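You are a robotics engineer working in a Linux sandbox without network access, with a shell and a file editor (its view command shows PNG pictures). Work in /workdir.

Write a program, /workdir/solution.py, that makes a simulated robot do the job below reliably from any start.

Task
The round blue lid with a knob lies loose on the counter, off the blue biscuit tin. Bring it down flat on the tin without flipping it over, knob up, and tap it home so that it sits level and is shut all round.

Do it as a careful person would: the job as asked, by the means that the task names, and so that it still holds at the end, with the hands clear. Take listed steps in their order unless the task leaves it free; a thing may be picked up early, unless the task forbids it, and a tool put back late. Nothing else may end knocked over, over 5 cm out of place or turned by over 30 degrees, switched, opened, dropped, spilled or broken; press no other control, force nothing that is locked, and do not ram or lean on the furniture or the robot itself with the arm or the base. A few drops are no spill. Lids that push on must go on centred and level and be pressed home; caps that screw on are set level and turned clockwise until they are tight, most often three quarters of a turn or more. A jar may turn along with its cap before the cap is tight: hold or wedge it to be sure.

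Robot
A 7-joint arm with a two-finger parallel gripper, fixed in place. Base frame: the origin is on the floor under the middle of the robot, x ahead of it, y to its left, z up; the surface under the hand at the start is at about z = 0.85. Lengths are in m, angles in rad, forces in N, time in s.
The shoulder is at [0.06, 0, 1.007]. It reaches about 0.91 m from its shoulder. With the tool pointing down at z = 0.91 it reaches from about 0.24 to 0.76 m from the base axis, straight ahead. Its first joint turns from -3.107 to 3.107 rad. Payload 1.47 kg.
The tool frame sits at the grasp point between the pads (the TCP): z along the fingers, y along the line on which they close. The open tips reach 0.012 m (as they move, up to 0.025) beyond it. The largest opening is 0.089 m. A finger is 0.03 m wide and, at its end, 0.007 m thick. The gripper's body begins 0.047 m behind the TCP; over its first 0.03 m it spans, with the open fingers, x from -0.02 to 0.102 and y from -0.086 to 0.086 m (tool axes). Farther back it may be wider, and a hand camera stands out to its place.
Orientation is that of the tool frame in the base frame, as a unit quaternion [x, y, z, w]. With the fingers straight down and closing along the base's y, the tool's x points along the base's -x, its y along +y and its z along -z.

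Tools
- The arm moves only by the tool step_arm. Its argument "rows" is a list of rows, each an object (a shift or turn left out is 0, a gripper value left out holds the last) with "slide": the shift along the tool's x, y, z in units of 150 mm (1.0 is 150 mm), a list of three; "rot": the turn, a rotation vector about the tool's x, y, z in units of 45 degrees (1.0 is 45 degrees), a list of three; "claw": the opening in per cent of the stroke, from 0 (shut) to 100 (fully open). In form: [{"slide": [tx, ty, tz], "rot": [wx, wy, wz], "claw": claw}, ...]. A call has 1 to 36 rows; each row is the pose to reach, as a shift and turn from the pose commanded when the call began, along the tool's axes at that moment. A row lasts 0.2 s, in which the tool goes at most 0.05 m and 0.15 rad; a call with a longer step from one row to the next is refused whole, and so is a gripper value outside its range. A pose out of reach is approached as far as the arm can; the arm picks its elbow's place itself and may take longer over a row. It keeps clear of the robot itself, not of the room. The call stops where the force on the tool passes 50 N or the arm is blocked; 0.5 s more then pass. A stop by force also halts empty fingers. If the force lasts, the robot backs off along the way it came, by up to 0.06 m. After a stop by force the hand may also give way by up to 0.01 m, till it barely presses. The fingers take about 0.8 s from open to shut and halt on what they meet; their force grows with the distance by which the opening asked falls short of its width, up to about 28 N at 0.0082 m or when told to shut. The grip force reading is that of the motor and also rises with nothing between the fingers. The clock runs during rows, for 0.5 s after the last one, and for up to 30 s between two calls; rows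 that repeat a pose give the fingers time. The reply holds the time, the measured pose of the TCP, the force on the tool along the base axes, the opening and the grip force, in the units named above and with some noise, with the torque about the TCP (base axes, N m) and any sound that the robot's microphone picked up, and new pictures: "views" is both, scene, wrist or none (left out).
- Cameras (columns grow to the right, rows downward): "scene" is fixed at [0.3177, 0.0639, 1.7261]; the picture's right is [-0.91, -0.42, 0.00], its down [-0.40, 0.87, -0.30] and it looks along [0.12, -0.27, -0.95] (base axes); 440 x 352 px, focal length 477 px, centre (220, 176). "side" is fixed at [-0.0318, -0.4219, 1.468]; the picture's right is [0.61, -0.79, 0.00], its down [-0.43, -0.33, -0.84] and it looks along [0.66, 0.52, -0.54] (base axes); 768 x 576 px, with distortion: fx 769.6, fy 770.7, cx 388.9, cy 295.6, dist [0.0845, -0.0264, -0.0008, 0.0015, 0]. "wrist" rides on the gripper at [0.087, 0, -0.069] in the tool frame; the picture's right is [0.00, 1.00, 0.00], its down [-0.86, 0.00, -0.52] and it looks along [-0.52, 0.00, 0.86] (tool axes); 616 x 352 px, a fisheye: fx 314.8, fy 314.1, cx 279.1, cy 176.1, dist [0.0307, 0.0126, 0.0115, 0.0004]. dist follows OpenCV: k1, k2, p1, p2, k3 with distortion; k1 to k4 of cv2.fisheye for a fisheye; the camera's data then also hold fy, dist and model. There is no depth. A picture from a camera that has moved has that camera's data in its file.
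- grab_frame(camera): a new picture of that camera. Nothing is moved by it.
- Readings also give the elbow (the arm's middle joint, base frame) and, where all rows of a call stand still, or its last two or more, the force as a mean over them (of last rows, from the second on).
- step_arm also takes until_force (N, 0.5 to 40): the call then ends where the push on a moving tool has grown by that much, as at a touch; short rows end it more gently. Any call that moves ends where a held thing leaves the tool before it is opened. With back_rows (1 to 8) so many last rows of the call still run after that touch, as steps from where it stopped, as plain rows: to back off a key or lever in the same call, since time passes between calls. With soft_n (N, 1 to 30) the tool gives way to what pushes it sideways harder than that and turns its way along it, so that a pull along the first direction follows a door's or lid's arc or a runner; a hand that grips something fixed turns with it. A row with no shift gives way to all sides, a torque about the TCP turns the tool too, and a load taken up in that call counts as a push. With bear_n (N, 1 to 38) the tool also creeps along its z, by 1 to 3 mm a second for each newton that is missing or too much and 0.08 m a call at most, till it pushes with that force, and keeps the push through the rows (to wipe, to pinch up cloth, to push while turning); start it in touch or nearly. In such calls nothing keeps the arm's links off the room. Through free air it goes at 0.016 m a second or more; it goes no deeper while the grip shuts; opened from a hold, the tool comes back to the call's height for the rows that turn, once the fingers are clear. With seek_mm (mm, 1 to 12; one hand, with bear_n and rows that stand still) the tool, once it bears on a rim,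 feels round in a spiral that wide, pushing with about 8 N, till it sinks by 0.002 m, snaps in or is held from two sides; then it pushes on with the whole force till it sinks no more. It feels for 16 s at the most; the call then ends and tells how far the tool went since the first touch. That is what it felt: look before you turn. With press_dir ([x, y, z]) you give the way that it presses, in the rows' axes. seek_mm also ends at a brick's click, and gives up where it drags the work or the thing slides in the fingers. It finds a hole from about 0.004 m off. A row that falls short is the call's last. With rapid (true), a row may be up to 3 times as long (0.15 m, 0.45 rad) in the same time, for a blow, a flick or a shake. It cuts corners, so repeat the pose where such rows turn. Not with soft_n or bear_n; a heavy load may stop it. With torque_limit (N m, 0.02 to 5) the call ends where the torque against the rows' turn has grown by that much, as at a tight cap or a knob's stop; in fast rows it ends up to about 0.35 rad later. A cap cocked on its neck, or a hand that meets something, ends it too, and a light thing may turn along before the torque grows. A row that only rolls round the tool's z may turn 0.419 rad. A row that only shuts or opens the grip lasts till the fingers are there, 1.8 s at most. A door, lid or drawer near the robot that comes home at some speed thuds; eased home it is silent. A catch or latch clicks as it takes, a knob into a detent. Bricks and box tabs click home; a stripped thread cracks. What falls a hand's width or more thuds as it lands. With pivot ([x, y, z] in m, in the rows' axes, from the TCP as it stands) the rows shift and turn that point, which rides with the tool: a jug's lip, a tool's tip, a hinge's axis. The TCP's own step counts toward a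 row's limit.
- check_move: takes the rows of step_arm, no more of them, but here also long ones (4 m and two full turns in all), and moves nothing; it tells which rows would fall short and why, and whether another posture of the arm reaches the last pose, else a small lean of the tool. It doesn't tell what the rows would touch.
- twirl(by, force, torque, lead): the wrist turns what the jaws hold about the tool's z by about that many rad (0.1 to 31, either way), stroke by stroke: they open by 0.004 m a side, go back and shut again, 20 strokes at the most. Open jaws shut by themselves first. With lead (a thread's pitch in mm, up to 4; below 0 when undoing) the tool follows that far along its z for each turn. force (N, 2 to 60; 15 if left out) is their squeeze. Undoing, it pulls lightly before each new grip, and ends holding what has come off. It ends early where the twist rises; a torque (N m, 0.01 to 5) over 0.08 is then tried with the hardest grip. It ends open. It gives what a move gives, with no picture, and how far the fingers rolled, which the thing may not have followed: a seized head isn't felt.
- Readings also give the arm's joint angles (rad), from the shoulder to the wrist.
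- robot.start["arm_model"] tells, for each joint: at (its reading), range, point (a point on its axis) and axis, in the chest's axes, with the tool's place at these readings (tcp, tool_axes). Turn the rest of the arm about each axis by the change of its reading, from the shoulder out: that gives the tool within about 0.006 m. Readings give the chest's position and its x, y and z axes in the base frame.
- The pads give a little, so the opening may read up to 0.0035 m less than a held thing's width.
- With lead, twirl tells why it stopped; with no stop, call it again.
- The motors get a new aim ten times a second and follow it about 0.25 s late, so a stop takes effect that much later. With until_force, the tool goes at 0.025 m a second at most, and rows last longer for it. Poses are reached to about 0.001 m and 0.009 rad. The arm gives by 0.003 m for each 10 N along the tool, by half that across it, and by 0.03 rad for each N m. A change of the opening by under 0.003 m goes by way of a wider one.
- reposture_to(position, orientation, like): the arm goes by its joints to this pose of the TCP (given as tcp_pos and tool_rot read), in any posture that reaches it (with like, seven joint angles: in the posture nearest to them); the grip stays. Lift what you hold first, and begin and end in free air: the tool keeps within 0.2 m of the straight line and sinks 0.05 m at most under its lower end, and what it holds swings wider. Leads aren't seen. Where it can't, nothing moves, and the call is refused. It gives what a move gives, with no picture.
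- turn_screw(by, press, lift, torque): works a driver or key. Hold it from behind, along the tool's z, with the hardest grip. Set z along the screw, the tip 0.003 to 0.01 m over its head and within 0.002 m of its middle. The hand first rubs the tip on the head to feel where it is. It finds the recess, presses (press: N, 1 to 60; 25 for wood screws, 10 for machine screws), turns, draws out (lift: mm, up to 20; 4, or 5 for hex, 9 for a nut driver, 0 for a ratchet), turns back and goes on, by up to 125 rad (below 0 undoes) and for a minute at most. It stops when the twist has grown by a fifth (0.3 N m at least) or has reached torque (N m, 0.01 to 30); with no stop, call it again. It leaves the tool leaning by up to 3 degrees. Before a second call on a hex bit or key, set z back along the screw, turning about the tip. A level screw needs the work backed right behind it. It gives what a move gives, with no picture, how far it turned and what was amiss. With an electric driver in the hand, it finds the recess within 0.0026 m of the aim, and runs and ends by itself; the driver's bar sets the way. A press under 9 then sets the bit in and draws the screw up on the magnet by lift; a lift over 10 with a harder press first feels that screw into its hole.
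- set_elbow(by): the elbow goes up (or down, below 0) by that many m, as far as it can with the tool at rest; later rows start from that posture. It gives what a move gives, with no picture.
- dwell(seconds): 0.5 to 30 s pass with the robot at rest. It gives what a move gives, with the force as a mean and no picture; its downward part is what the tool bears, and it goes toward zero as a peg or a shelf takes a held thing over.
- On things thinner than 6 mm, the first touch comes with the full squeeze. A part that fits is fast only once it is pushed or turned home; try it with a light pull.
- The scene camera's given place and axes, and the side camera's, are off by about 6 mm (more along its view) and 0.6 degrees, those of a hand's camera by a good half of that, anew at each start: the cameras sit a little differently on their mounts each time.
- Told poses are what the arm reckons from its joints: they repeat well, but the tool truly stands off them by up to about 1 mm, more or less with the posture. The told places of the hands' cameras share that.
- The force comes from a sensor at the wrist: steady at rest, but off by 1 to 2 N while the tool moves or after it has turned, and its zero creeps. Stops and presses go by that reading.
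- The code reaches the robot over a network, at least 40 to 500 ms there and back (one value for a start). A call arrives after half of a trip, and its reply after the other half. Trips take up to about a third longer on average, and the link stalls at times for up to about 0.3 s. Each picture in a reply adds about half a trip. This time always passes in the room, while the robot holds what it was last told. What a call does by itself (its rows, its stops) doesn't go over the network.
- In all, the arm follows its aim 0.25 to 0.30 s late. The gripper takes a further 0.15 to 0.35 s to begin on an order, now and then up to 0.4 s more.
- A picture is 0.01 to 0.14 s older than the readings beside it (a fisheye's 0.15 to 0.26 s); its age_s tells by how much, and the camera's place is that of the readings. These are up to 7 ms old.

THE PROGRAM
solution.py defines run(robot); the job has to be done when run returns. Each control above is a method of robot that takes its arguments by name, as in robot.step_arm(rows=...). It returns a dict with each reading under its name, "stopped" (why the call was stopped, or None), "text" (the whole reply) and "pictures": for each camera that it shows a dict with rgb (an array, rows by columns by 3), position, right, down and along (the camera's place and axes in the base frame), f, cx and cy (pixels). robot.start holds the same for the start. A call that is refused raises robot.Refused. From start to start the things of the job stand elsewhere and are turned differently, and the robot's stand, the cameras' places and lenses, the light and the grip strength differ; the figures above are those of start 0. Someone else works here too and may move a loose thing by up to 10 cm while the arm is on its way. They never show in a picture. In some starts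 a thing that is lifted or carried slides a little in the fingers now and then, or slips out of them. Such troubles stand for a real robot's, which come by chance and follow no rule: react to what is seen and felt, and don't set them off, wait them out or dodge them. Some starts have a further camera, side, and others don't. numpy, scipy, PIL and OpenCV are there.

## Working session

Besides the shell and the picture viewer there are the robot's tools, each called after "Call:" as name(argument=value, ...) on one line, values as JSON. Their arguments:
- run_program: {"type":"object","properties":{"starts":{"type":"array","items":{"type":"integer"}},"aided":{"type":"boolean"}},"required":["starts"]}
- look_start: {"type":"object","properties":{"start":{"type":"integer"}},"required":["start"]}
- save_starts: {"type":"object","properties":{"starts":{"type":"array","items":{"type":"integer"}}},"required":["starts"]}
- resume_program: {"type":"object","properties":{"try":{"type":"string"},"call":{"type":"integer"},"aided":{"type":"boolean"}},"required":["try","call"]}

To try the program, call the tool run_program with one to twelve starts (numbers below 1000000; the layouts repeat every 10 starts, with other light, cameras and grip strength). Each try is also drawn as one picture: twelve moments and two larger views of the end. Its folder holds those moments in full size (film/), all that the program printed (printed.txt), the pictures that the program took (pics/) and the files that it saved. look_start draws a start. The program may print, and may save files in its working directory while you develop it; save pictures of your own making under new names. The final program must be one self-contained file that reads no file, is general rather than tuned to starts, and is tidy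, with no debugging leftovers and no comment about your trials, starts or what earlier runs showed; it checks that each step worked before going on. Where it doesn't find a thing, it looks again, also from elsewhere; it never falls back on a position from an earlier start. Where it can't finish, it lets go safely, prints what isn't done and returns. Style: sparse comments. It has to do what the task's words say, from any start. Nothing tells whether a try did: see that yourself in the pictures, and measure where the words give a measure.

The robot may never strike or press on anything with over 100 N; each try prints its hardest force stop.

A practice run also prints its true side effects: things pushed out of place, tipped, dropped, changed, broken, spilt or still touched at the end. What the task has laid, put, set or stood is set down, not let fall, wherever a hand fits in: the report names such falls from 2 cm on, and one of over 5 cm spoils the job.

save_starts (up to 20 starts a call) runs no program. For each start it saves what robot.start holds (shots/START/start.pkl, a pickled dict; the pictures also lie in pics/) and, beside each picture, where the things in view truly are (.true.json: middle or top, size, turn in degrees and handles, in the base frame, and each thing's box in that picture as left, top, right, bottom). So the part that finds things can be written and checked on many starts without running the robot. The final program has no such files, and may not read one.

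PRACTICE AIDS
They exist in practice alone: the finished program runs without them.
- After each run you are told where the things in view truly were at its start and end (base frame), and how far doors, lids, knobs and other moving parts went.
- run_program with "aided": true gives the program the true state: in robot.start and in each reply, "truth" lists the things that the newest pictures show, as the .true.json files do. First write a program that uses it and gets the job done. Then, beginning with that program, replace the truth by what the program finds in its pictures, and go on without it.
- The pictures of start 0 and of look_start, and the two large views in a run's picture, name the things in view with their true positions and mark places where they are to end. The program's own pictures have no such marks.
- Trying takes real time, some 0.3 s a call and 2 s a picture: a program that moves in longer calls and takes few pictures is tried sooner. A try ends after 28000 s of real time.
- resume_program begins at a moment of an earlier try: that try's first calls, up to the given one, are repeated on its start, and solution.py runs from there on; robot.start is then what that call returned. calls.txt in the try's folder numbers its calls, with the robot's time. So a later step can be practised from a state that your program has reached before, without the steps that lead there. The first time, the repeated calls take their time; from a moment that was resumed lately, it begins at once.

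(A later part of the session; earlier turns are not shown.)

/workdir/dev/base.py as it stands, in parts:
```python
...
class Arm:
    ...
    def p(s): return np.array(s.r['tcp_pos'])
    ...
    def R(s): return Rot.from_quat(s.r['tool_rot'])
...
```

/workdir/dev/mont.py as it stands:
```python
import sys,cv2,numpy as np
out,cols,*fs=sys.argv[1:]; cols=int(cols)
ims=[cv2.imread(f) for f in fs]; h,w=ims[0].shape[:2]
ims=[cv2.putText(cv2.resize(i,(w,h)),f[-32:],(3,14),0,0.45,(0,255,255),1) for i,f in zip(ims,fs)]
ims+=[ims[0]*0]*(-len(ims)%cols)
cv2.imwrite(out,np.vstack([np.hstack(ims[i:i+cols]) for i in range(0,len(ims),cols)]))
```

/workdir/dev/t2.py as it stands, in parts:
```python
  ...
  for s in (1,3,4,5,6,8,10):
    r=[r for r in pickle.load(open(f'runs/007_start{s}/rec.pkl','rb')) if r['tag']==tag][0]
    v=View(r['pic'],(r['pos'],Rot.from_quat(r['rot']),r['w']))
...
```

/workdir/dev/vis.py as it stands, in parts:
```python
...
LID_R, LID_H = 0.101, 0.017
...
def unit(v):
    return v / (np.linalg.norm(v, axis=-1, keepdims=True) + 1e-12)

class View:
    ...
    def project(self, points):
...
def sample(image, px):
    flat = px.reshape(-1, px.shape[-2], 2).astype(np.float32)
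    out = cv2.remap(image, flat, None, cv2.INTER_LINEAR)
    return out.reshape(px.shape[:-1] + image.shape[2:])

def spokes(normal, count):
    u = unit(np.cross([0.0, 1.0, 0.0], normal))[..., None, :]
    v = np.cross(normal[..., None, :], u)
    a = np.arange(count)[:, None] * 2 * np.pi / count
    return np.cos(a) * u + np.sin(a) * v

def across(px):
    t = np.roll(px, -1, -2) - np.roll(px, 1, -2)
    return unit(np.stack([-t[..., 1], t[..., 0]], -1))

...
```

View /tmp/a.png

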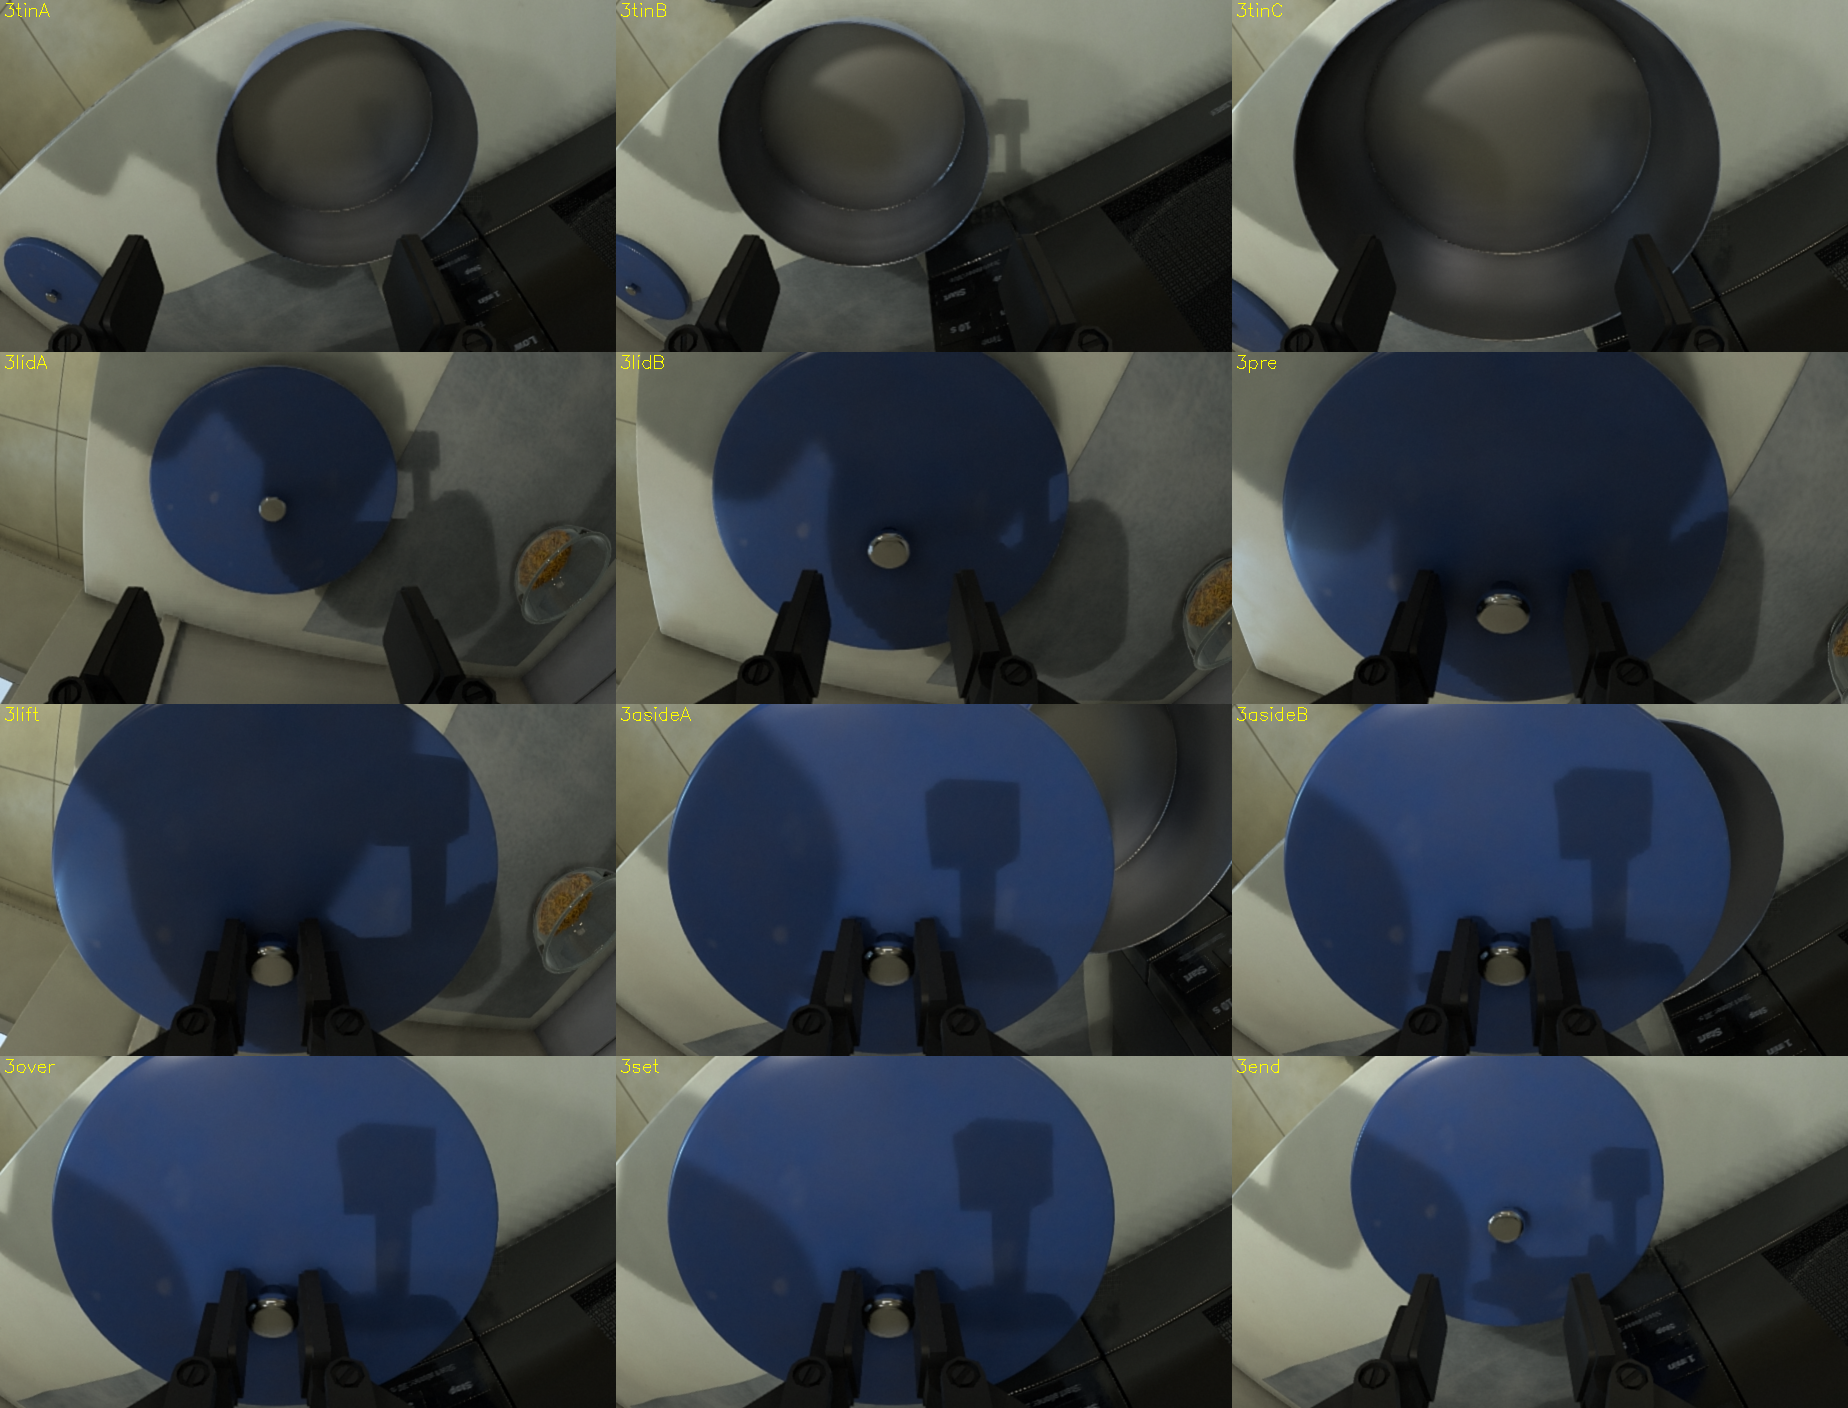

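View /workdir/start0/pics/000_scene.png

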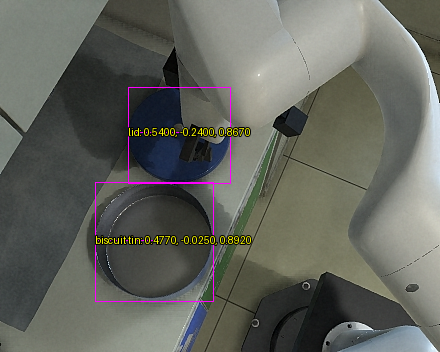

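```bash
cd /workdir; python - <<'E'
import pickle,json,numpy as np
for s in range(10):
    d=pickle.load(open(f'shots/{s}/start.pkl','rb'))
    T={}
    for c in d['pictures']:
        T.update({t['name']:t for t in json.load(open(f'shots/{s}/pics/000_{c}.true.json'))['things']})
    t=T['biscuit tin']['centre']; l=T.get('lid',{}).get('centre')
    print(s,t,'r%.3f'%np.hypot(t[0]-.06,t[1]),l,l and 'r%.3f'%np.hypot(l[0]-.06,l[1]),d['tcp_pos'],np.round(d['joint angles'],1),np.round(d['pictures']['scene']['position'],2))
print(T)
print([ 'side' in pickle.load(open(f'shots/{s}/start.pkl','rb'))['pictures'] for s in range(40)])
E
python dev/mont.py /tmp/a.png 4 shots/{0,1,2,3,4,5,6,7,8,9,10,21}/pics/000_scene.png
```

```text
0 [0.477, -0.025, 0.892] r0.418 [0.54, -0.24, 0.867] r0.537 [0.4272, -0.1719, 1.1559] [-0.8 -0.2  0.3  1.7  0.1  1.6  2.6] [0.32 0.06 1.73]
1 [0.475, 0.125, 0.892] r0.433 [0.54, -0.24, 0.867] r0.537 [0.3722, -0.286, 1.1707] [-0.4 -0.1 -0.3  1.6 -0.   1.7  2.4] [ 0.16 -0.06  1.75]
2 [0.574, -0.003, 0.892] r0.514 [0.59, -0.29, 0.867] r0.604 [0.4421, -0.1663, 1.174] [-0.9 -0.2  0.5  1.6  0.1  1.7  2.7] [0.4  0.01 1.75]
3 [0.561, 0.24, 0.892] r0.556 [0.59, -0.24, 0.867] r0.582 [0.3293, -0.1876, 1.1756] [-0.6 -0.4 -0.   1.9 -0.   1.7  2.5] [ 0.26 -0.15  2.18]
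4 [0.643, 0.006, 0.893] r0.583 None None [0.3255, 0.2634, 1.2093] [ 0.8 -0.2  0.   1.6  0.   1.8 -2.4] [ 0.26 -0.05  1.81]
5 [0.64, 0.012, 0.893] r0.580 [0.64, -0.29, 0.867] r0.648 [0.3813, -0.0863, 1.1582] [-1.5 -0.7  0.7  1.9  0.4  1.8  2.4] [ 0.41 -0.04  1.76]
6 [0.697, -0.044, 0.894] r0.639 None None [0.2932, -0.3962, 1.1582] [-1.  -0.  -0.   1.5  0.   1.6  2.1] [ 0.3  -0.3   1.82]
7 [0.522, 0.013, 0.892] r0.462 [0.54, -0.29, 0.867] r0.561 [0.3868, -0.0644, 1.1936] [-1.8 -0.9  0.8  1.7  0.6  2.1  2.2] [0.28 0.06 2.08]
8 [0.64, -0.112, 0.894] r0.591 None None [0.3648, 0.1423, 1.1608] [ 1.2 -0.5 -0.5  1.9 -0.3  1.7 -2.4] [0.29 0.   1.77]
9 [0.671, -0.029, 0.894] r0.612 [0.59, -0.34, 0.867] r0.630 [0.3775, -0.1047, 1.1292] [-1.5 -0.7  0.7  2.   0.5  1.7  2.3] [ 0.37 -0.2   1.76]
{'biscuit tin': {'name': 'biscuit tin', 'centre': [0.671, -0.029, 0.894], 'size': [0.196, 0.196, 0.085], 'yaw': -171.0, 'tilt': 1, 'foot_top_z': [0.85, 0.938], 'box': [187, 333, 327, 470]}, 'lid': {'name': 'lid', 'centre': [0.59, -0.34, 0.867], 'size': [0.202, 0.202, 0.034], 'yaw': -90.0, 'tilt': 0, 'foot_top_z': [0.85, 0.884], 'handles': [[0.59, -0.34, 0.879]], 'box': [332, 266, 446, 346]}, 'microwave high power button': {'name': 'microwave high power button', 'centre': [0.695, 0.153, 1.043], 'handles': [[0.693, 0.153, 1.043]], 'moves': 'slides', 'axis': [1.0, 0.0, 0.0], 'now': -0.0, 'shut_open': [0.0, 0.001], 'box': [146, 402, 162, 427]}, 'microwave 10 s button': {'name': 'microwave 10 s button', 'centre': [0.695, 0.16, 0.994], 'handles': [[0.693, 0.16, 0.994]], 'moves': 'slides', 'axis': [1.0, 0.0, 0.0], 'now': -0.0, 'shut_open': [0.0, 0.001], 'box': [148, 430, 168, 461]}, 'microwave medium power button': {'name': 'microwave medium power button', 'centre': [0.695, 0.181, 1.043], 'handles': [[0.693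, 0.181, 1.043]], 'moves': 'slides', 'axis': [1.0, 0.0, 0.0], 'now': -0.0, 'shut_open': [0.0, 0.001], 'box': [131, 419, 147, 445]}, 'microwave start button': {'name': 'microwave start button', 'centre': [0.695, 0.16, 0.961], 'handles': [[0.693, 0.16, 0.961]], 'moves': 'slides', 'axis': [1.0, 0.0, 0.0], 'now': -0.0, 'shut_open': [0.0, 0.001], 'box': [153, 448, 173, 477]}}
[True, True, True, True, True, True, True, True, True, True, True, True, True, True, True, True, True, True, True, True, True, True, True, True, True, True, True, True, True, True, True, True, True, True, True, True, True, True, True, True]
```

View /tmp/a.png

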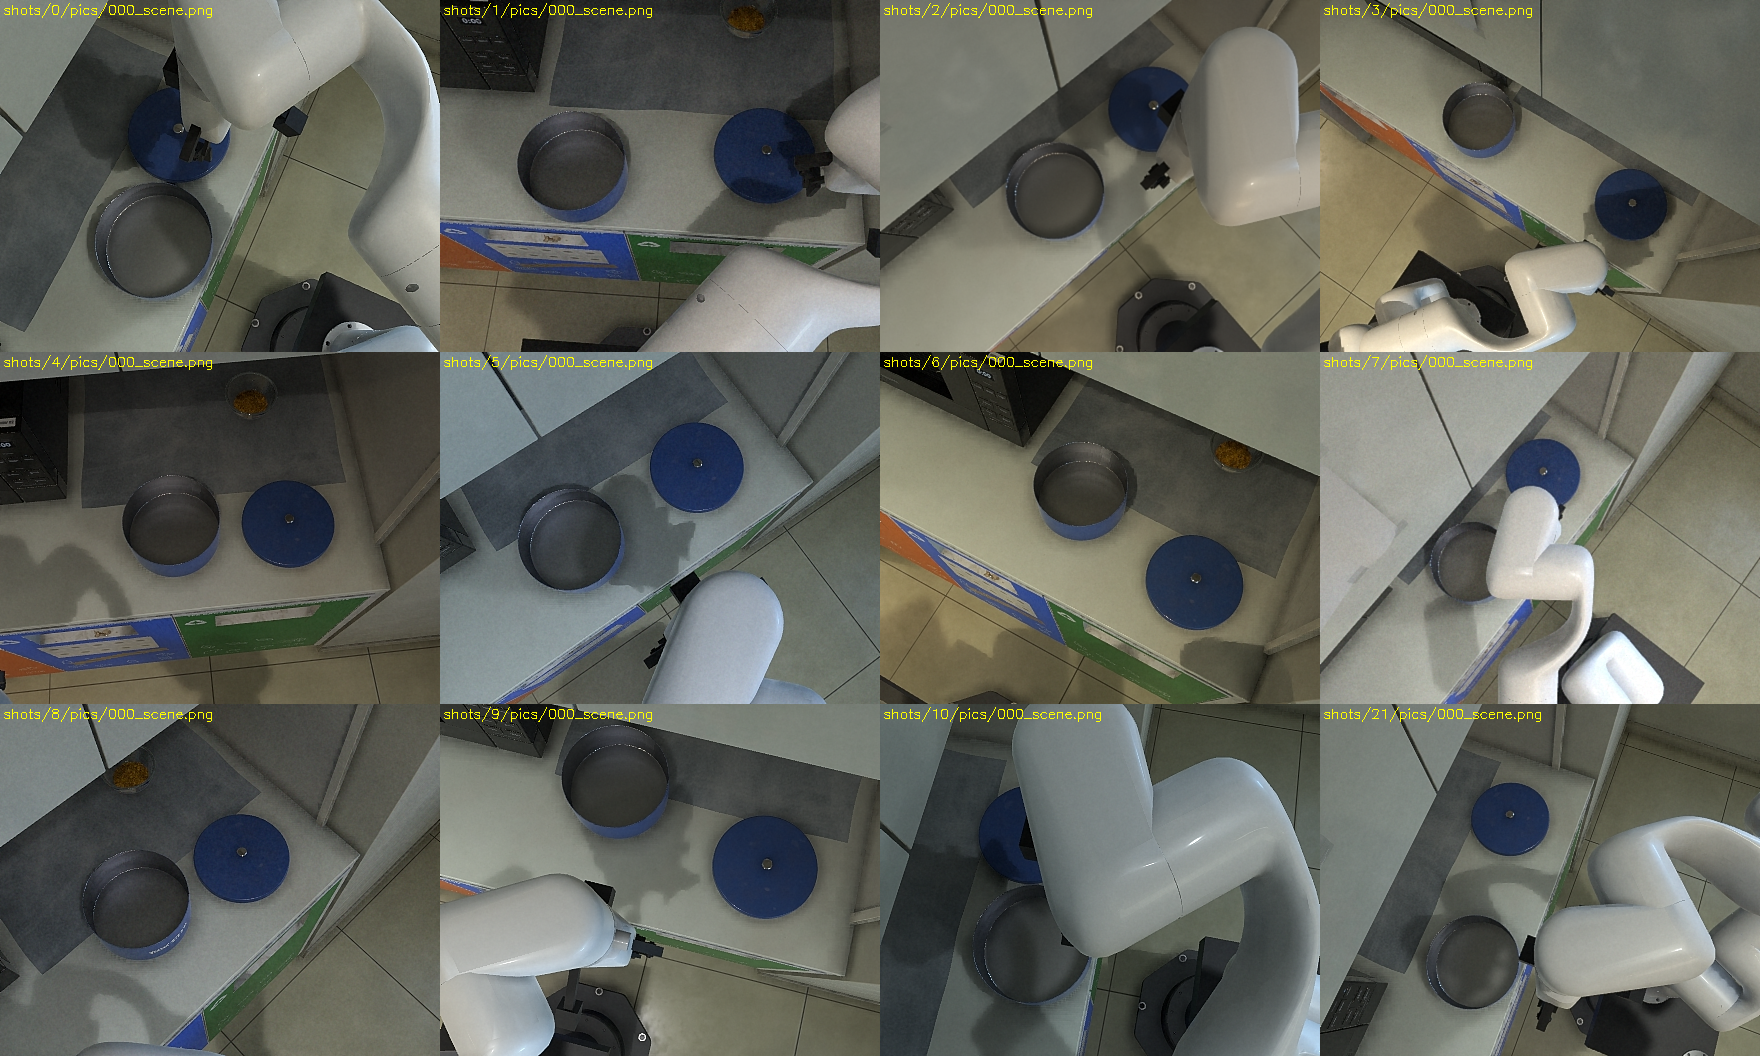

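```bash
cd /workdir; cat > dev/t3.py <<'E'
import sys,pickle; sys.path.insert(0,'dev')
from vis import *
np.set_printoptions(suppress=True,linewidth=200,precision=2)
N=180
def nrm(q): return unit(np.array([q[3],q[4],1.]))
def tin_line(v,q,sh): return q[:3]+sh[0]*spokes(nrm(q),N)
def lid_line(v,q,sh):
    n=nrm(q); out=spokes(n,N); R,rho=sh
    core=q[:3]+(R-rho)*out-rho*n
    ray=v.eye-core; a=(ray*out).sum(1,keepdims=True); b=(ray@n)[:,None]
    return np.where(a>rho,q[:3]+R*out-LID_H*n,core+rho*unit(b*out-(a-rho)*n))
def edges(v,px,w,lid):
    n=across(px); t=np.arange(-w,w+.01,0.25); P=px[:,None]+t[:,None]*n[:,None]; m=n[:,None]
    g=np.linalg.norm(sample(v.rgb,P+m*.5)-sample(v.rgb,P-m*.5),axis=-1)
    G=g*(sample(v.blue,P-3*m)*(1-sample(v.blue,P+3*m))>0.3) if lid else g
    ok=(sample(v.free,P+2*m).min(1)>.99)&(sample(v.free,P-2*m).min(1)>.99)&(G.max(1)>3)
    at=t[G.argmax(1)]
    wt=g**2*(abs(t-at[:,None])<=(WL if lid else WT))+1e-9
    at=(wt*t).sum(1)/wt.sum(1)
    return px+at[:,None]*n,n,ok
def fit(V,q,sh,lid,mount,fm,fs,ws=(12,6,4,4)):
    line=lid_line if lid else tin_line
    x=np.r_[q,mount,sh]; sig=np.r_[[.1]*3,[.3]*2,[fm]*3,[fs]*len(sh)]; x0=x.copy()
    def pj(x):
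        o=[]
        for v in V:
            v.axes=Rot.from_rotvec(x[5:8]).as_matrix()@v.ax0; o.append(v.project(line(v,x[:5],x[8:])))
        return o
    for w in ws:
        E=[edges(v,px,w,lid) for v,px in zip(V,pj(x))]
        res=lambda x:np.concatenate([((px-e)*n).sum(1)[ok] for px,(e,n,ok) in zip(pj(x),E)])
        for k in range(3):
            wt=1/np.sqrt(1+(res(x)/(w/8))**2)
            x=x0+sig*least_squares(lambda u:np.r_[wt*res(x0+u*sig),u],(x-x0)/sig,method='lm').x
    r=res(x)
    return x,np.median(abs(r)),len(r)
def load(s):
    D={}
    for r in pickle.load(open(f'runs/007_start{s}/rec.pkl','rb')):
        if r['cam']=='wrist':
            v=View(r['pic'],(r['pos'],Rot.from_quat(r['rot']),r['w'])); v.ax0=v.axes; v.r=r; v.R=Rot.from_quat(r['rot']); D[r['tag']]=v
    return D
WL,WT=1,3
if __name__=='__main__':
  for s in range(1,11):
    D=load(s); T=np.array(D['tinC'].r['truth']['biscuit tin']['centre'])+[0,0,.0425]; L=np.array(D['lidB'].r['truth']['lid']['centre'])
    x,m,n=fit([D[k] for k in('tinA','tinB','tinC')],np.r_[T,0,0],[.098],0,np.zeros(3),.006,.003)
    print(s,'tin',D['tinC'].R.inv().apply(x[:3]-T)*1e3,np.degrees(x[3:5]),'mount',np.degrees(x[5:8]),x[8:]*1e3,'%.2f'%m,n)
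    x,m,n=fit([D[k] for k in('lidA','lidB','pre')],np.r_[L,0,0],[.101,.003],1,x[5:8],.0001,.003)
    print(s,'lid',D['lidB'].R.inv().apply(x[:3]-L)*1e3,np.degrees(x[3:5]),x[8:]*1e3,'%.2f'%m,n)
E
time python dev/t3.py
```

```text
1 tin [3.11 0.63 1.88] [0.24 0.06] mount [-0.25  0.23 -0.23] [96.94] 0.27 438
1 lid [ 1.77 -0.2   2.01] [-0.14 -0.18] [99.65  4.47] 0.23 386
2 tin [0.39 3.03 6.1 ] [ 0.21 -0.1 ] mount [ 0.07 -0.03 -0.39] [97.33] 0.23 438
2 lid [-0.6   3.17  6.36] [-0.18 -0.27] [100.82   5.75] 0.37 374
3 tin [ 1.17 -4.12 -1.56] [ 0.43 -0.18] mount [-0.18 -0.01 -0.15] [97.23] 0.22 440
3 lid [-0.07 -4.79 -1.05] [ 0.3 -0.2] [100.05   5.74] 0.27 371
4 tin [ 2.96 -1.92 -5.39] [-0.89  0.1 ] mount [ 0.62 -0.12 -0.33] [96.91] 0.29 440
4 lid [ 1.8  -2.32 -3.99] [-0.27 -0.16] [99.41  2.7 ] 0.30 378
5 tin [-0.32 -3.37  1.62] [-0.04  0.22] mount [ 0.36  0.51 -0.25] [97.19] 0.27 443
5 lid [-1.93 -3.54  3.08] [0.23 0.07] [100.11   1.94] 0.25 385
6 tin [-1.17 -2.3   0.08] [-0.15 -0.31] mount [-0.21 -0.35 -0.12] [97.56] 0.33 435
6 lid [-2.31 -1.87 -1.74] [ 0.09 -0.53] [100.3   6.1] 0.24 373
7 tin [-4.37 -2.87  1.13] [0.25 0.38] mount [-0.04 -0.09 -0.08] [97.46] 0.27 437
7 lid [-4.1  -2.16  4.31] [-0.12  0.74] [99.28 -1.72] 0.23 380
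8 tin [ 0.   -0.31 -2.49] [-0.69 -0.18] mount [ 0.34  0.04 -0.41] [97.23] 0.23 444
8 lid [ 0.02 -0.22 -2.72] [-0.19  0.23] [99.24  1.36] 0.26 371
9 tin [ 0.31  0.61 -2.89] [-0.98  0.1 ] mount [-0.36 -0.44 -0.45] [96.8] 0.18 434
9 lid [ 0.3   1.96 -3.98] [-0.08  0.03] [99.48  4.17] 0.34 358
10 tin [ 1.38  2.77 -2.11] [0.2  0.13] mount [ 0.19 -0.65 -0.21] [97.52] 0.25 443
10 lid [ 2.19  2.53 -3.36] [0.11 0.28] [99.48  4.3 ] 0.21 355
real	0m5.090s
user	0m5.072s
sys	0m0.198s
```

```bash
cd /workdir; cat > dev/t4.py <<'E'
from t3 import *
import matplotlib; matplotlib.use('Agg'); import matplotlib.pyplot as plt
data=[]
for s in range(1,11):
    D=load(s); T=np.array(D['tinC'].r['truth']['biscuit tin']['centre'])+[0,0,.0425]; L=np.array(D['lidB'].r['truth']['lid']['centre'])
    VT=[D[k] for k in('tinA','tinB','tinC')]; VL=[D[k] for k in('lidA','lidB','pre')]
    x,m,n=fit(VT,np.r_[T,0,0],[.0972],0,np.zeros(3),.006,.0001)
    ET=[edges(v,v.project(tin_line(v,x[:5],x[8:])),4,0) for v in VT]
    y,m,n=fit(VL,np.r_[L,0,0],[.1,.004],1,x[5:8],.0001,.001)
    EL=[edges(v,v.project(lid_line(v,y[:5],y[8:])),4,1) for v in VL]
    for v in VT+VL: v.eye0=v.eye
    print(s,D['tinC'].r['truth']['biscuit tin']['foot_top_z'],D['lidB'].r['truth']['lid']['foot_top_z'],L*1000)
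    data.append((VT,VL,ET,EL,T,L,x,D['tinC'].r['truth']['biscuit tin']['foot_top_z'][1]<.9355))
def ll(v,q,sh):
    n=nrm(q); out=spokes(n,N); R,rho,dz,Rb=sh
    core=q[:3]+(R-rho)*out-(rho+dz)*n
    ray=v.eye-core; a=(ray*out).sum(1,keepdims=True); b=(ray@n)[:,None]
    return np.where(a>rho,q[:3]+Rb*out-LID_H*n,core+rho*unit(b*out-(a-rho)*n))
def res(z,split=False):
    o=[];pr=[]
    for i,(VT,VL,ET,EL,T,L,x,flat) in enumerate(data):
        u=z[5+i*11:16+i*11]
        for v in VT+VL:
            v.axes=Rot.from_rotvec(u[:3]*.006).as_matrix()@v.ax0; v.eye=v.eye0+v.R.apply(u[3:6]*.003)
        q=np.r_[T+u[6:9]*.0002,u[9:]*(.0002 if flat else .01)]
        if flat:q[2]=.935
        for v,(e,n,ok) in zip(VT,ET): o.append(((v.project(tin_line(v,q,z[:1]*1e-3))-e)*n).sum(1)*ok)
        for v,(e,n,ok) in zip(VL,EL): o.append(((v.project(ll(v,np.r_[L[:2],.867,0,0],z[1:5]*1e-3))-e)*n).sum(1)*ok)
        pr.append(u)
    return o if split else np.concatenate(o+pr)
from scipy.sparse import lil_matrix
z=np.r_[97.2,101,3,0,101,np.zeros(110)]
S=lil_matrix((len(res(z)),len(z))); S[:,:5]=1
for i in range(10): S[i*6*N:(i+1)*6*N,5+i*11:16+i*11]=1; S[60*N+11*i:60*N+11*i+11,5+i*11:16+i*11]=1
z=least_squares(res,z,loss='soft_l1',f_scale=.7,jac_sparsity=S,max_nfev=60).x
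print(z[:5]); U=z[5:].reshape(10,11); print(U*np.r_[[.344]*3,[3]*3,[.2]*3,.57,.57])
o=res(z,True); f,ax=plt.subplots(6,1,figsize=(12,10))
for i,r in enumerate(o): ax[i%6].plot(np.roll(np.where(r==0,np.nan,-r),0),lw=.6); ax[i%6].set_ylim(-2.5,2.5); ax[i%6].grid(True)
plt.tight_layout(); plt.savefig('/tmp/a.png',dpi=85)
E
cd dev; ln -sf ../runs runs; time python t4.py; rm runs
```

```text
Traceback (most recent call last):
  File "/workdir/dev/t4.py", line 2, in <module>
    import matplotlib; matplotlib.use('Agg'); import matplotlib.pyplot as plt
    ^^^^^^^^^^^^^^^^^
ModuleNotFoundError: No module named 'matplotlib'

real	0m0.396s
user	0m0.547s
sys	0m0.050s
```

View /tmp/a.png

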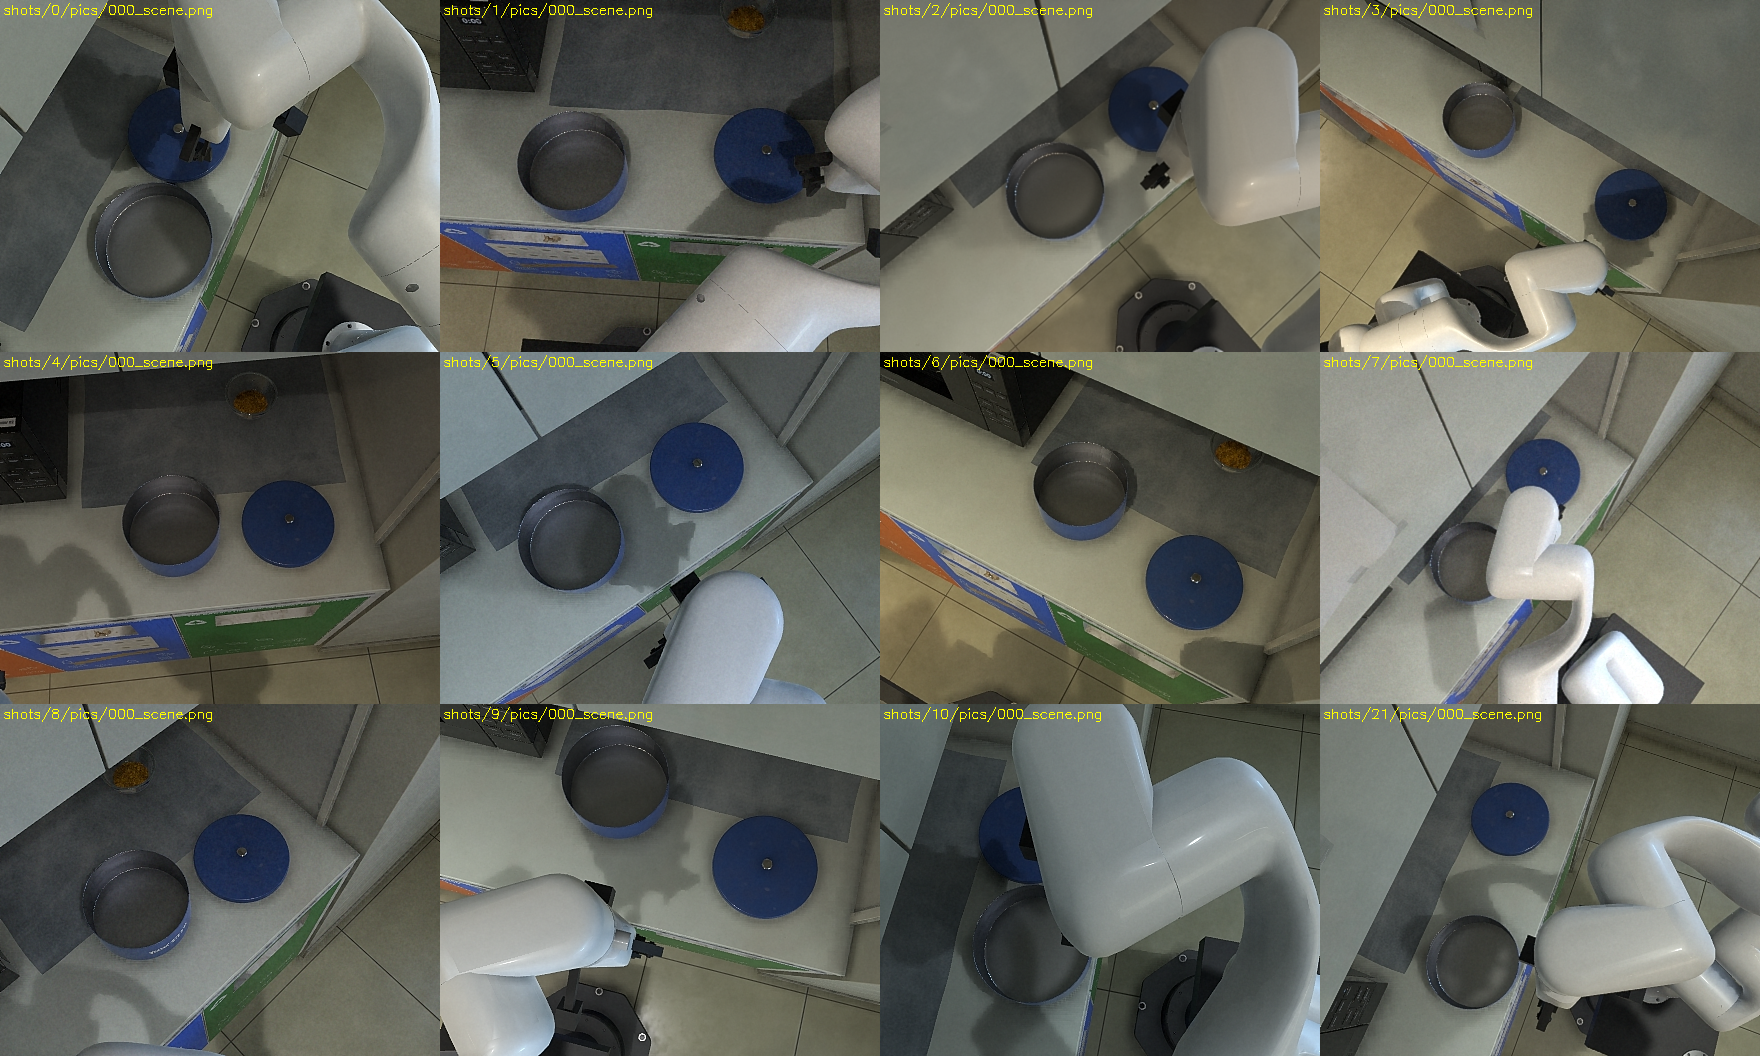

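```bash
cd /workdir; python - <<'E'
s=open('dev/t4.py').read()
s=s.replace("import matplotlib; matplotlib.use('Agg'); import matplotlib.pyplot as plt\n","")
s=s[:s.index('o=res(z,True)')]+'''o=res(z,True); im=np.full((720,900,3),255,np.uint8)
for i,r in enumerate(o):
    c=tuple(int(k) for k in np.random.RandomState(i//6).randint(0,220,3)); y0=60+120*(i%6); im[y0]=0; im[y0-25]=200; im[y0+25]=200
    for j in np.nonzero(r)[0]: cv2.circle(im,(j*5,int(y0+25*np.clip(r[j],-2.3,2.3))),1,c,-1)
cv2.imwrite('/tmp/a.png',im)
'''
open('dev/t4.py','w').write(s)
E
time python dev/t4.py
```

```text
1 [0.85, 0.935] [0.85, 0.884] [ 540. -240.  867.]
2 [0.85, 0.935] [0.85, 0.884] [ 590. -290.  867.]
3 [0.85, 0.935] [0.85, 0.884] [ 590. -240.  867.]
4 [0.85, 0.937] [0.85, 0.884] [ 640. -240.  867.]
5 [0.85, 0.937] [0.85, 0.884] [ 640. -290.  867.]
6 [0.85, 0.938] [0.85, 0.884] [ 640. -340.  867.]
7 [0.85, 0.935] [0.85, 0.884] [ 540. -290.  867.]
8 [0.85, 0.937] [0.85, 0.884] [ 590. -340.  867.]
9 [0.85, 0.938] [0.85, 0.884] [ 590. -340.  867.]
10 [0.85, 0.935] [0.85, 0.884] [ 540. -240.  867.]
[97.21 99.76  3.52  0.04 99.55]
[[-0.14  0.36 -0.16 -1.39  0.5  -2.51 -0.62  1.08  0.    0.36  0.03]
 [ 0.07  0.16 -0.25 -0.19 -2.68 -6.5  -0.66  0.05  0.    0.25 -0.06]
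 [ 0.04  0.   -0.12  0.55  4.99  0.95 -0.67  1.25  0.    0.06 -0.03]
 [ 0.71  0.05 -0.24 -1.33  2.6   4.31 -0.41  0.99  0.89 -0.72  0.22]
 [ 0.37  0.59 -0.3   1.55  3.99 -1.47 -0.42  1.07 -0.1  -0.02  0.15]
 [-0.04 -0.36 -0.05  2.18  1.87  1.05 -0.93  0.45 -0.35 -0.27 -0.26]
 [-0.33 -0.19 -0.1   3.62  1.8  -1.93 -0.97 -0.3   0.    0.15  0.19]
 [ 0.28  0.16 -0.3   0.18  0.56  3.37 -0.29  0.31 -0.98 -0.58 -0.15]
 [-0.2  -0.3  -0.32  0.59 -1.5   3.53 -1.07 -0.56 -0.84 -0.79  0.25]
 [ 0.19 -0.77 -0.19 -1.82 -2.82  2.28  0.22  0.06  0.    0.17 -0.03]]
real	0m8.434s
user	0m9.950s
sys	0m0.519s
```

View /tmp/a.png

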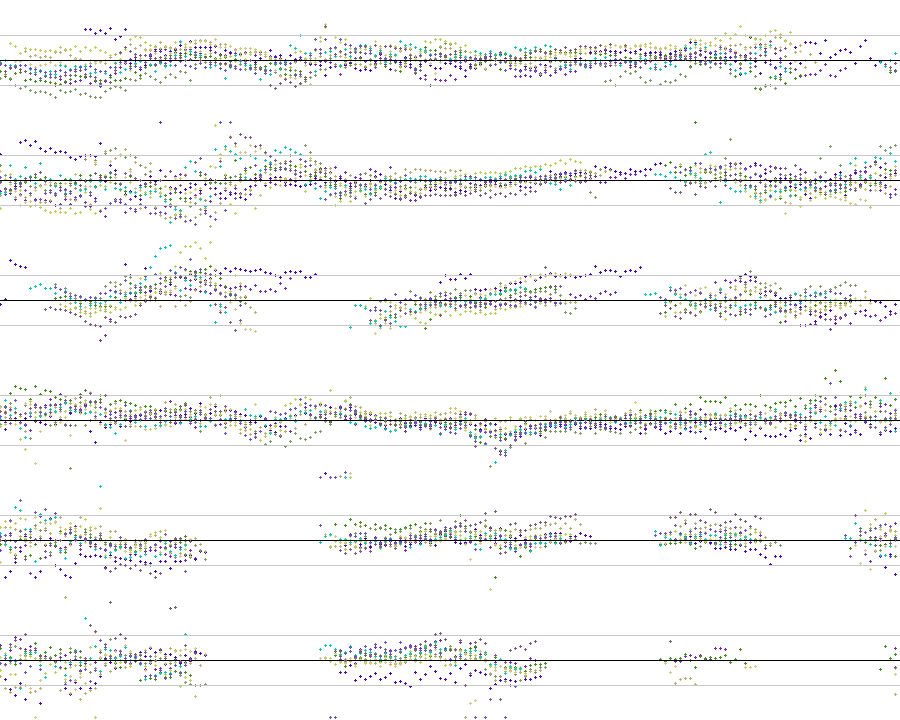

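```bash
cd /workdir; grep -rh '\*\*\*' runs/*/printed.txt | sed 's/[0-9.]\+ //' | sort | uniq -c | sort -rn | head -6; grep -rh 'left the tool' runs/*/printed.txt | head -2 | cut -c1-400; python - <<'E'
import sys,pickle; sys.path.insert(0,'dev')
from vis import *
np.set_printoptions(suppress=True,linewidth=200,precision=3)
print(np.ptp([Rot.from_quat(r['rot']).inv().apply(r['pic']['position']-r['pos'])*1e3 for r in pickle.load(open('runs/007_start3/rec.pkl','rb')) if r['cam']=='wrist'],axis=0))
print({tuple(pickle.load(open(f'shots/{s}/start.pkl','rb'))['chest position']) for s in range(40)})
d=pickle.load(open('shots/7/start.pkl','rb')); M=d['arm_model']
def fk(q):
    P=np.array(M['point']+[M['tcp']]); R=Rot.identity()
    for i in range(6,-1,-1):
        r=Rot.from_rotvec(np.array(M['axis'][i])*(q[i]-M['at'][i])); P[i+1:]=P[i]+r.apply(P[i+1:]-P[i]); R=r*R
    return P+[0,0,1.007],R*Rot.from_quat(d['tool_rot'])
def ik(p,R,q0):
    return least_squares(lambda q:np.r_[fk(q)[0][-1]-p,(fk(q)[1]*R.inv()).as_rotvec()*.3,.003*(q-q0)],q0).x
for s in range(10):
    e=pickle.load(open(f'shots/{s}/start.pkl','rb')); p=e['tcp_pos']; a=np.arctan2(p[1],p[0]-.06); b=np.clip(a,-.3,.3)
    S=np.array([.06+.3*np.cos(b),.3*np.sin(b),1.08])
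    q1=ik(S,Rot.from_rotvec([0,0,b-a])*Rot.from_quat(e['tool_rot']),np.array(e['joint angles']))
    q2=ik(S,Rot.from_rotvec([0,0,b-.9])*Rot.from_quat([0,1,0,0]),np.array([b,-.5,0,2.1,0,1.4,-2.24]))
    P=np.array([fk(q1+t*(q2-q1))[0] for t in np.linspace(0,1,11)])
    print(s,q1,q2,P[:,-1].min(0)-S,P[:,-1].max(0)-S)
P=np.array(M['point']); print(np.linalg.norm(P[3]-P[1])+np.linalg.norm(P[4]-P[3]), M['tcp']-P[4])
E
```

```text
      5    ***  snap ['heard: snap']
      2    ***  pop ['heard: pop']
lift [0.5902, -0.2907, 0.9944] [-0.044, 0.538, -0.648, 1.337, 0.319, 1.37, -2.519] [0.2448, -0.04, 1.2369] stopped in row 7: the held thing left the tool; the commanded pose is now the measured one
lift [0.5896, -0.3404, 0.9997] [-0.312, 0.602, -0.407, 1.157, 0.225, 1.424, -2.456] [0.249, -0.083, 1.2211] stopped in row 7: the held thing left the tool; the commanded pose is now the measured one
[1.31  0.979 0.718]
{(0.0001, 0.0, 1.0069), (0.0001, -0.0001, 1.0071), (-0.0001, 0.0001, 1.0071), (0.0001, -0.0001, 1.007), (-0.0001, 0.0001, 1.007), (0.0, 0.0001, 1.0069), (-0.0001, -0.0, 1.007), (-0.0001, 0.0001, 1.0069), (-0.0, -0.0, 1.0071), (-0.0002, -0.0001, 1.0071), (0.0, 0.0001, 1.0073), (-0.0002, -0.0001, 1.007), (-0.0001, -0.0, 1.0069), (0.0001, 0.0001, 1.007), (-0.0, -0.0001, 1.007), (-0.0001, -0.0001, 1.007), (-0.0, -0.0, 1.0069), (0.0002, -0.0001, 1.007), (-0.0, 0.0002, 1.0071), (-0.0, 0.0002, 1.007), (0.0001, -0.0, 1.0071), (-0.0001, -0.0001, 1.0069), (-0.0, -0.0, 1.0068), (-0.0001, -0.0002, 1.0071), (0.0, 0.0001, 1.0071), (0.0002, 0.0001, 1.0072), (0.0, 0.0001, 1.007), (0.0002, -0.0001, 1.0069)}
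0 [-0.699 -0.635  0.278  2.253  0.163  1.509  2.519] [-0.299 -0.606 -0.001  2.259  0.001  1.488 -2.242] [-0.002 -0.     0.   ] [0.    0.    0.003]
1 [-0.254 -0.605 -0.032  2.258 -0.018  1.49   2.42 ] [-0.299 -0.606 -0.001  2.259  0.001  1.488 -2.242] [-0. -0.  0.] [ 0. -0.  0.]
2 [-0.799 -0.655  0.344  2.252  0.207  1.519  2.495] [-0.299 -0.606 -0.001  2.259  0.001  1.488 -2.242] [-0.002 -0.     0.   ] [0.    0.001 0.004]
3 [-0.459 -0.61   0.112  2.257  0.064  1.492  2.46 ] [-0.299 -0.606 -0.001  2.259  0.001  1.488 -2.242] [-0. -0.  0.] [0. 0. 0.]
4 [ 0.534 -0.617 -0.165  2.258 -0.094  1.495 -2.254] [ 0.301 -0.606 -0.001  2.259  0.001  1.488 -2.242] [-0. -0.  0.] [0.    0.    0.001]
5 [-1.375 -0.892  0.671  2.218  0.508  1.683  2.289] [-0.262 -0.606 -0.001  2.259  0.001  1.488 -2.242] [-0.017 -0.     0.   ] [0.    0.007 0.025]
6 [-0.656 -0.631  0.248  2.256  0.147  1.503  1.937] [-0.299 -0.606 -0.001  2.259  0.001  1.488 -2.242] [-0.001 -0.     0.   ] [0.    0.    0.002]
7 [-1.651 -1.142  0.739  2.186  0.699  1.882  2.107] [-0.194 -0.606 -0.001  2.259  0.001  1.488 -2.242] [-0.037 -0.002  0.   ] [0.    0.016 0.047]
8 [ 1.093 -0.743 -0.523  2.242 -0.343  1.571 -2.314] [ 0.301 -0.606 -0.001  2.259  0.001  1.488 -2.242] [-0.007 -0.003  0.   ] [0.    0.    0.011]
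9 [-1.397 -0.886  0.665  2.221  0.501  1.674  2.242] [-0.299 -0.606 -0.001  2.259  0.001  1.488 -2.242] [-0.016 -0.     0.   ] [0.    0.007 0.024]
0.6488453130316779 [ 0.046 -0.061 -0.247]
```

```bash
cd /workdir; python - <<'E'
import sys,pickle; sys.path.insert(0,'dev')
from vis import *
np.set_printoptions(suppress=True,linewidth=200,precision=2)
for s in (3,6):
  for r in pickle.load(open(f'runs/007_start{s}/rec.pkl','rb')):
    if r['cam']=='wrist':
        R=Rot.from_quat(r['rot']); p=r['pic']
        print(s,r['tag'],R.inv().apply(p['position']-r['pos'])*1e3, R.inv().apply(p['along'])*1e3)
E
```

```text
3 stage [ 88.04  -1.07 -69.05] [-515.03    1.88  857.17]
3 tinA [ 87.91  -1.11 -69.28] [-515.87    0.65  856.63]
3 tinB [ 87.84  -1.6  -69.43] [-516.12    3.08  856.5 ]
3 tinC [ 88.03  -1.06 -69.32] [-517.98    1.83  855.34]
3 lidA [ 87.08  -1.21 -69.  ] [-514.21   -0.38  857.69]
3 lidB [ 86.74  -1.66 -69.1 ] [-515.     -0.84  857.19]
3 pre [ 86.79  -1.87 -68.75] [-516.21    0.91  856.45]
3 grip [ 86.89  -1.84 -68.75] [-516.27    0.78  856.45]
3 lift [ 87.01  -1.59 -68.85] [-516.28    1.1   856.45]
3 asideA [ 87.96  -0.94 -68.99] [-515.34    0.65  857.  ]
3 asideB [ 87.86  -1.34 -69.09] [-515.56    0.66  856.9 ]
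3 over [ 87.95  -1.06 -68.96] [-517.01    0.11  856.  ]
3 set [ 88.05  -1.3  -68.71] [-515.65    2.14  856.75]
3 end [ 87.84  -0.9  -68.97] [-515.26    1.21  857.06]
6 stage [ 87.22  -1.6  -68.8 ] [-516.3    -2.53  856.42]
6 tinA [ 85.93  -1.63 -68.98] [-517.64   -2.44  855.62]
6 tinB [ 85.82  -1.65 -68.95] [-518.     -2.37  855.4 ]
6 tinC [ 86.35  -1.55 -69.15] [-518.17   -2.47  855.3 ]
6 lidA [ 85.81  -1.17 -69.12] [-518.41   -3.04  855.1 ]
6 lidB [ 85.74  -1.22 -69.2 ] [-517.32   -2.14  855.85]
6 pre [ 85.9   -1.19 -68.67] [-518.86   -0.77  854.93]
6 grip [ 85.78  -1.12 -68.77] [-518.67   -1.14  854.93]
6 lift [ 85.86  -1.   -69.77] [-518.84   -0.87  854.93]
6 asideA [ 85.9   -1.27 -68.8 ] [-517.83   -2.51  855.5 ]
6 asideB [ 86.26  -1.28 -69.  ] [-517.81   -2.73  855.5 ]
6 over [ 86.06  -1.52 -69.2 ] [-517.57   -2.35  855.6 ]
6 set [ 86.13  -1.57 -69.05] [-517.93   -2.09  855.4 ]
6 end [ 86.06  -1.85 -68.95] [-517.8    -1.54  855.51]
```

```bash
cd /workdir; python - <<'E'
import sys,pickle; sys.path.insert(0,'dev')
from vis import *
np.set_printoptions(suppress=True,linewidth=200,precision=2)
for s in range(1,11):
  A=[];b=[]
  for r in pickle.load(open(f'runs/007_start{s}/rec.pkl','rb')):
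    if r['cam']=='wrist':
        R=Rot.from_quat(r['rot']); p=r['pic']; b.append((p['position']-r['pos']-R.apply([.087,0,-.069]))*1e3)
  e=pickle.load(open(f'shots/{s}/start.pkl','rb'))
  print(s,np.mean(b,0),np.std(b,0),(e['pictures']['wrist']['position']-e['tcp_pos']-Rot.from_quat(e['tool_rot']).apply([.087,0,-.069]))*1e3)
E
```

```text
1 [-1.01 -0.82  0.06] [0.23 0.28 0.18] [-1.  -0.4  0.1]
2 [ 1.22 -1.04 -0.02] [0.13 0.19 0.29] [ 1.6  -0.93  0.2 ]
3 [-1.43 -0.58  0.02] [0.16 0.2  0.21] [-1.1 -0.2 -0. ]
4 [-1.27  0.62  0.03] [0.18 0.17 0.22] [-1.   0.9 -0.2]
5 [-1.61  0.73 -0.11] [0.18 0.13 0.17] [-1.44  0.94  0.13]
6 [-0.83 -1.52  0.03] [0.14 0.18 0.26] [-0.36 -1.1   0.07]
7 [ 1.3  -2.12 -0.23] [0.13 0.14 0.15] [ 1.54 -2.08 -0.13]
8 [-0.45  1.18 -0.04] [0.24 0.21 0.26] [-0.   1.4 -0.1]
9 [ 2.13 -0.2  -0.19] [0.16 0.2  0.18] [2.3 0.4 0.1]
10 [ 0.25  1.05 -0.01] [0.14 0.23 0.16] [0.74 1.46 0.17]
```

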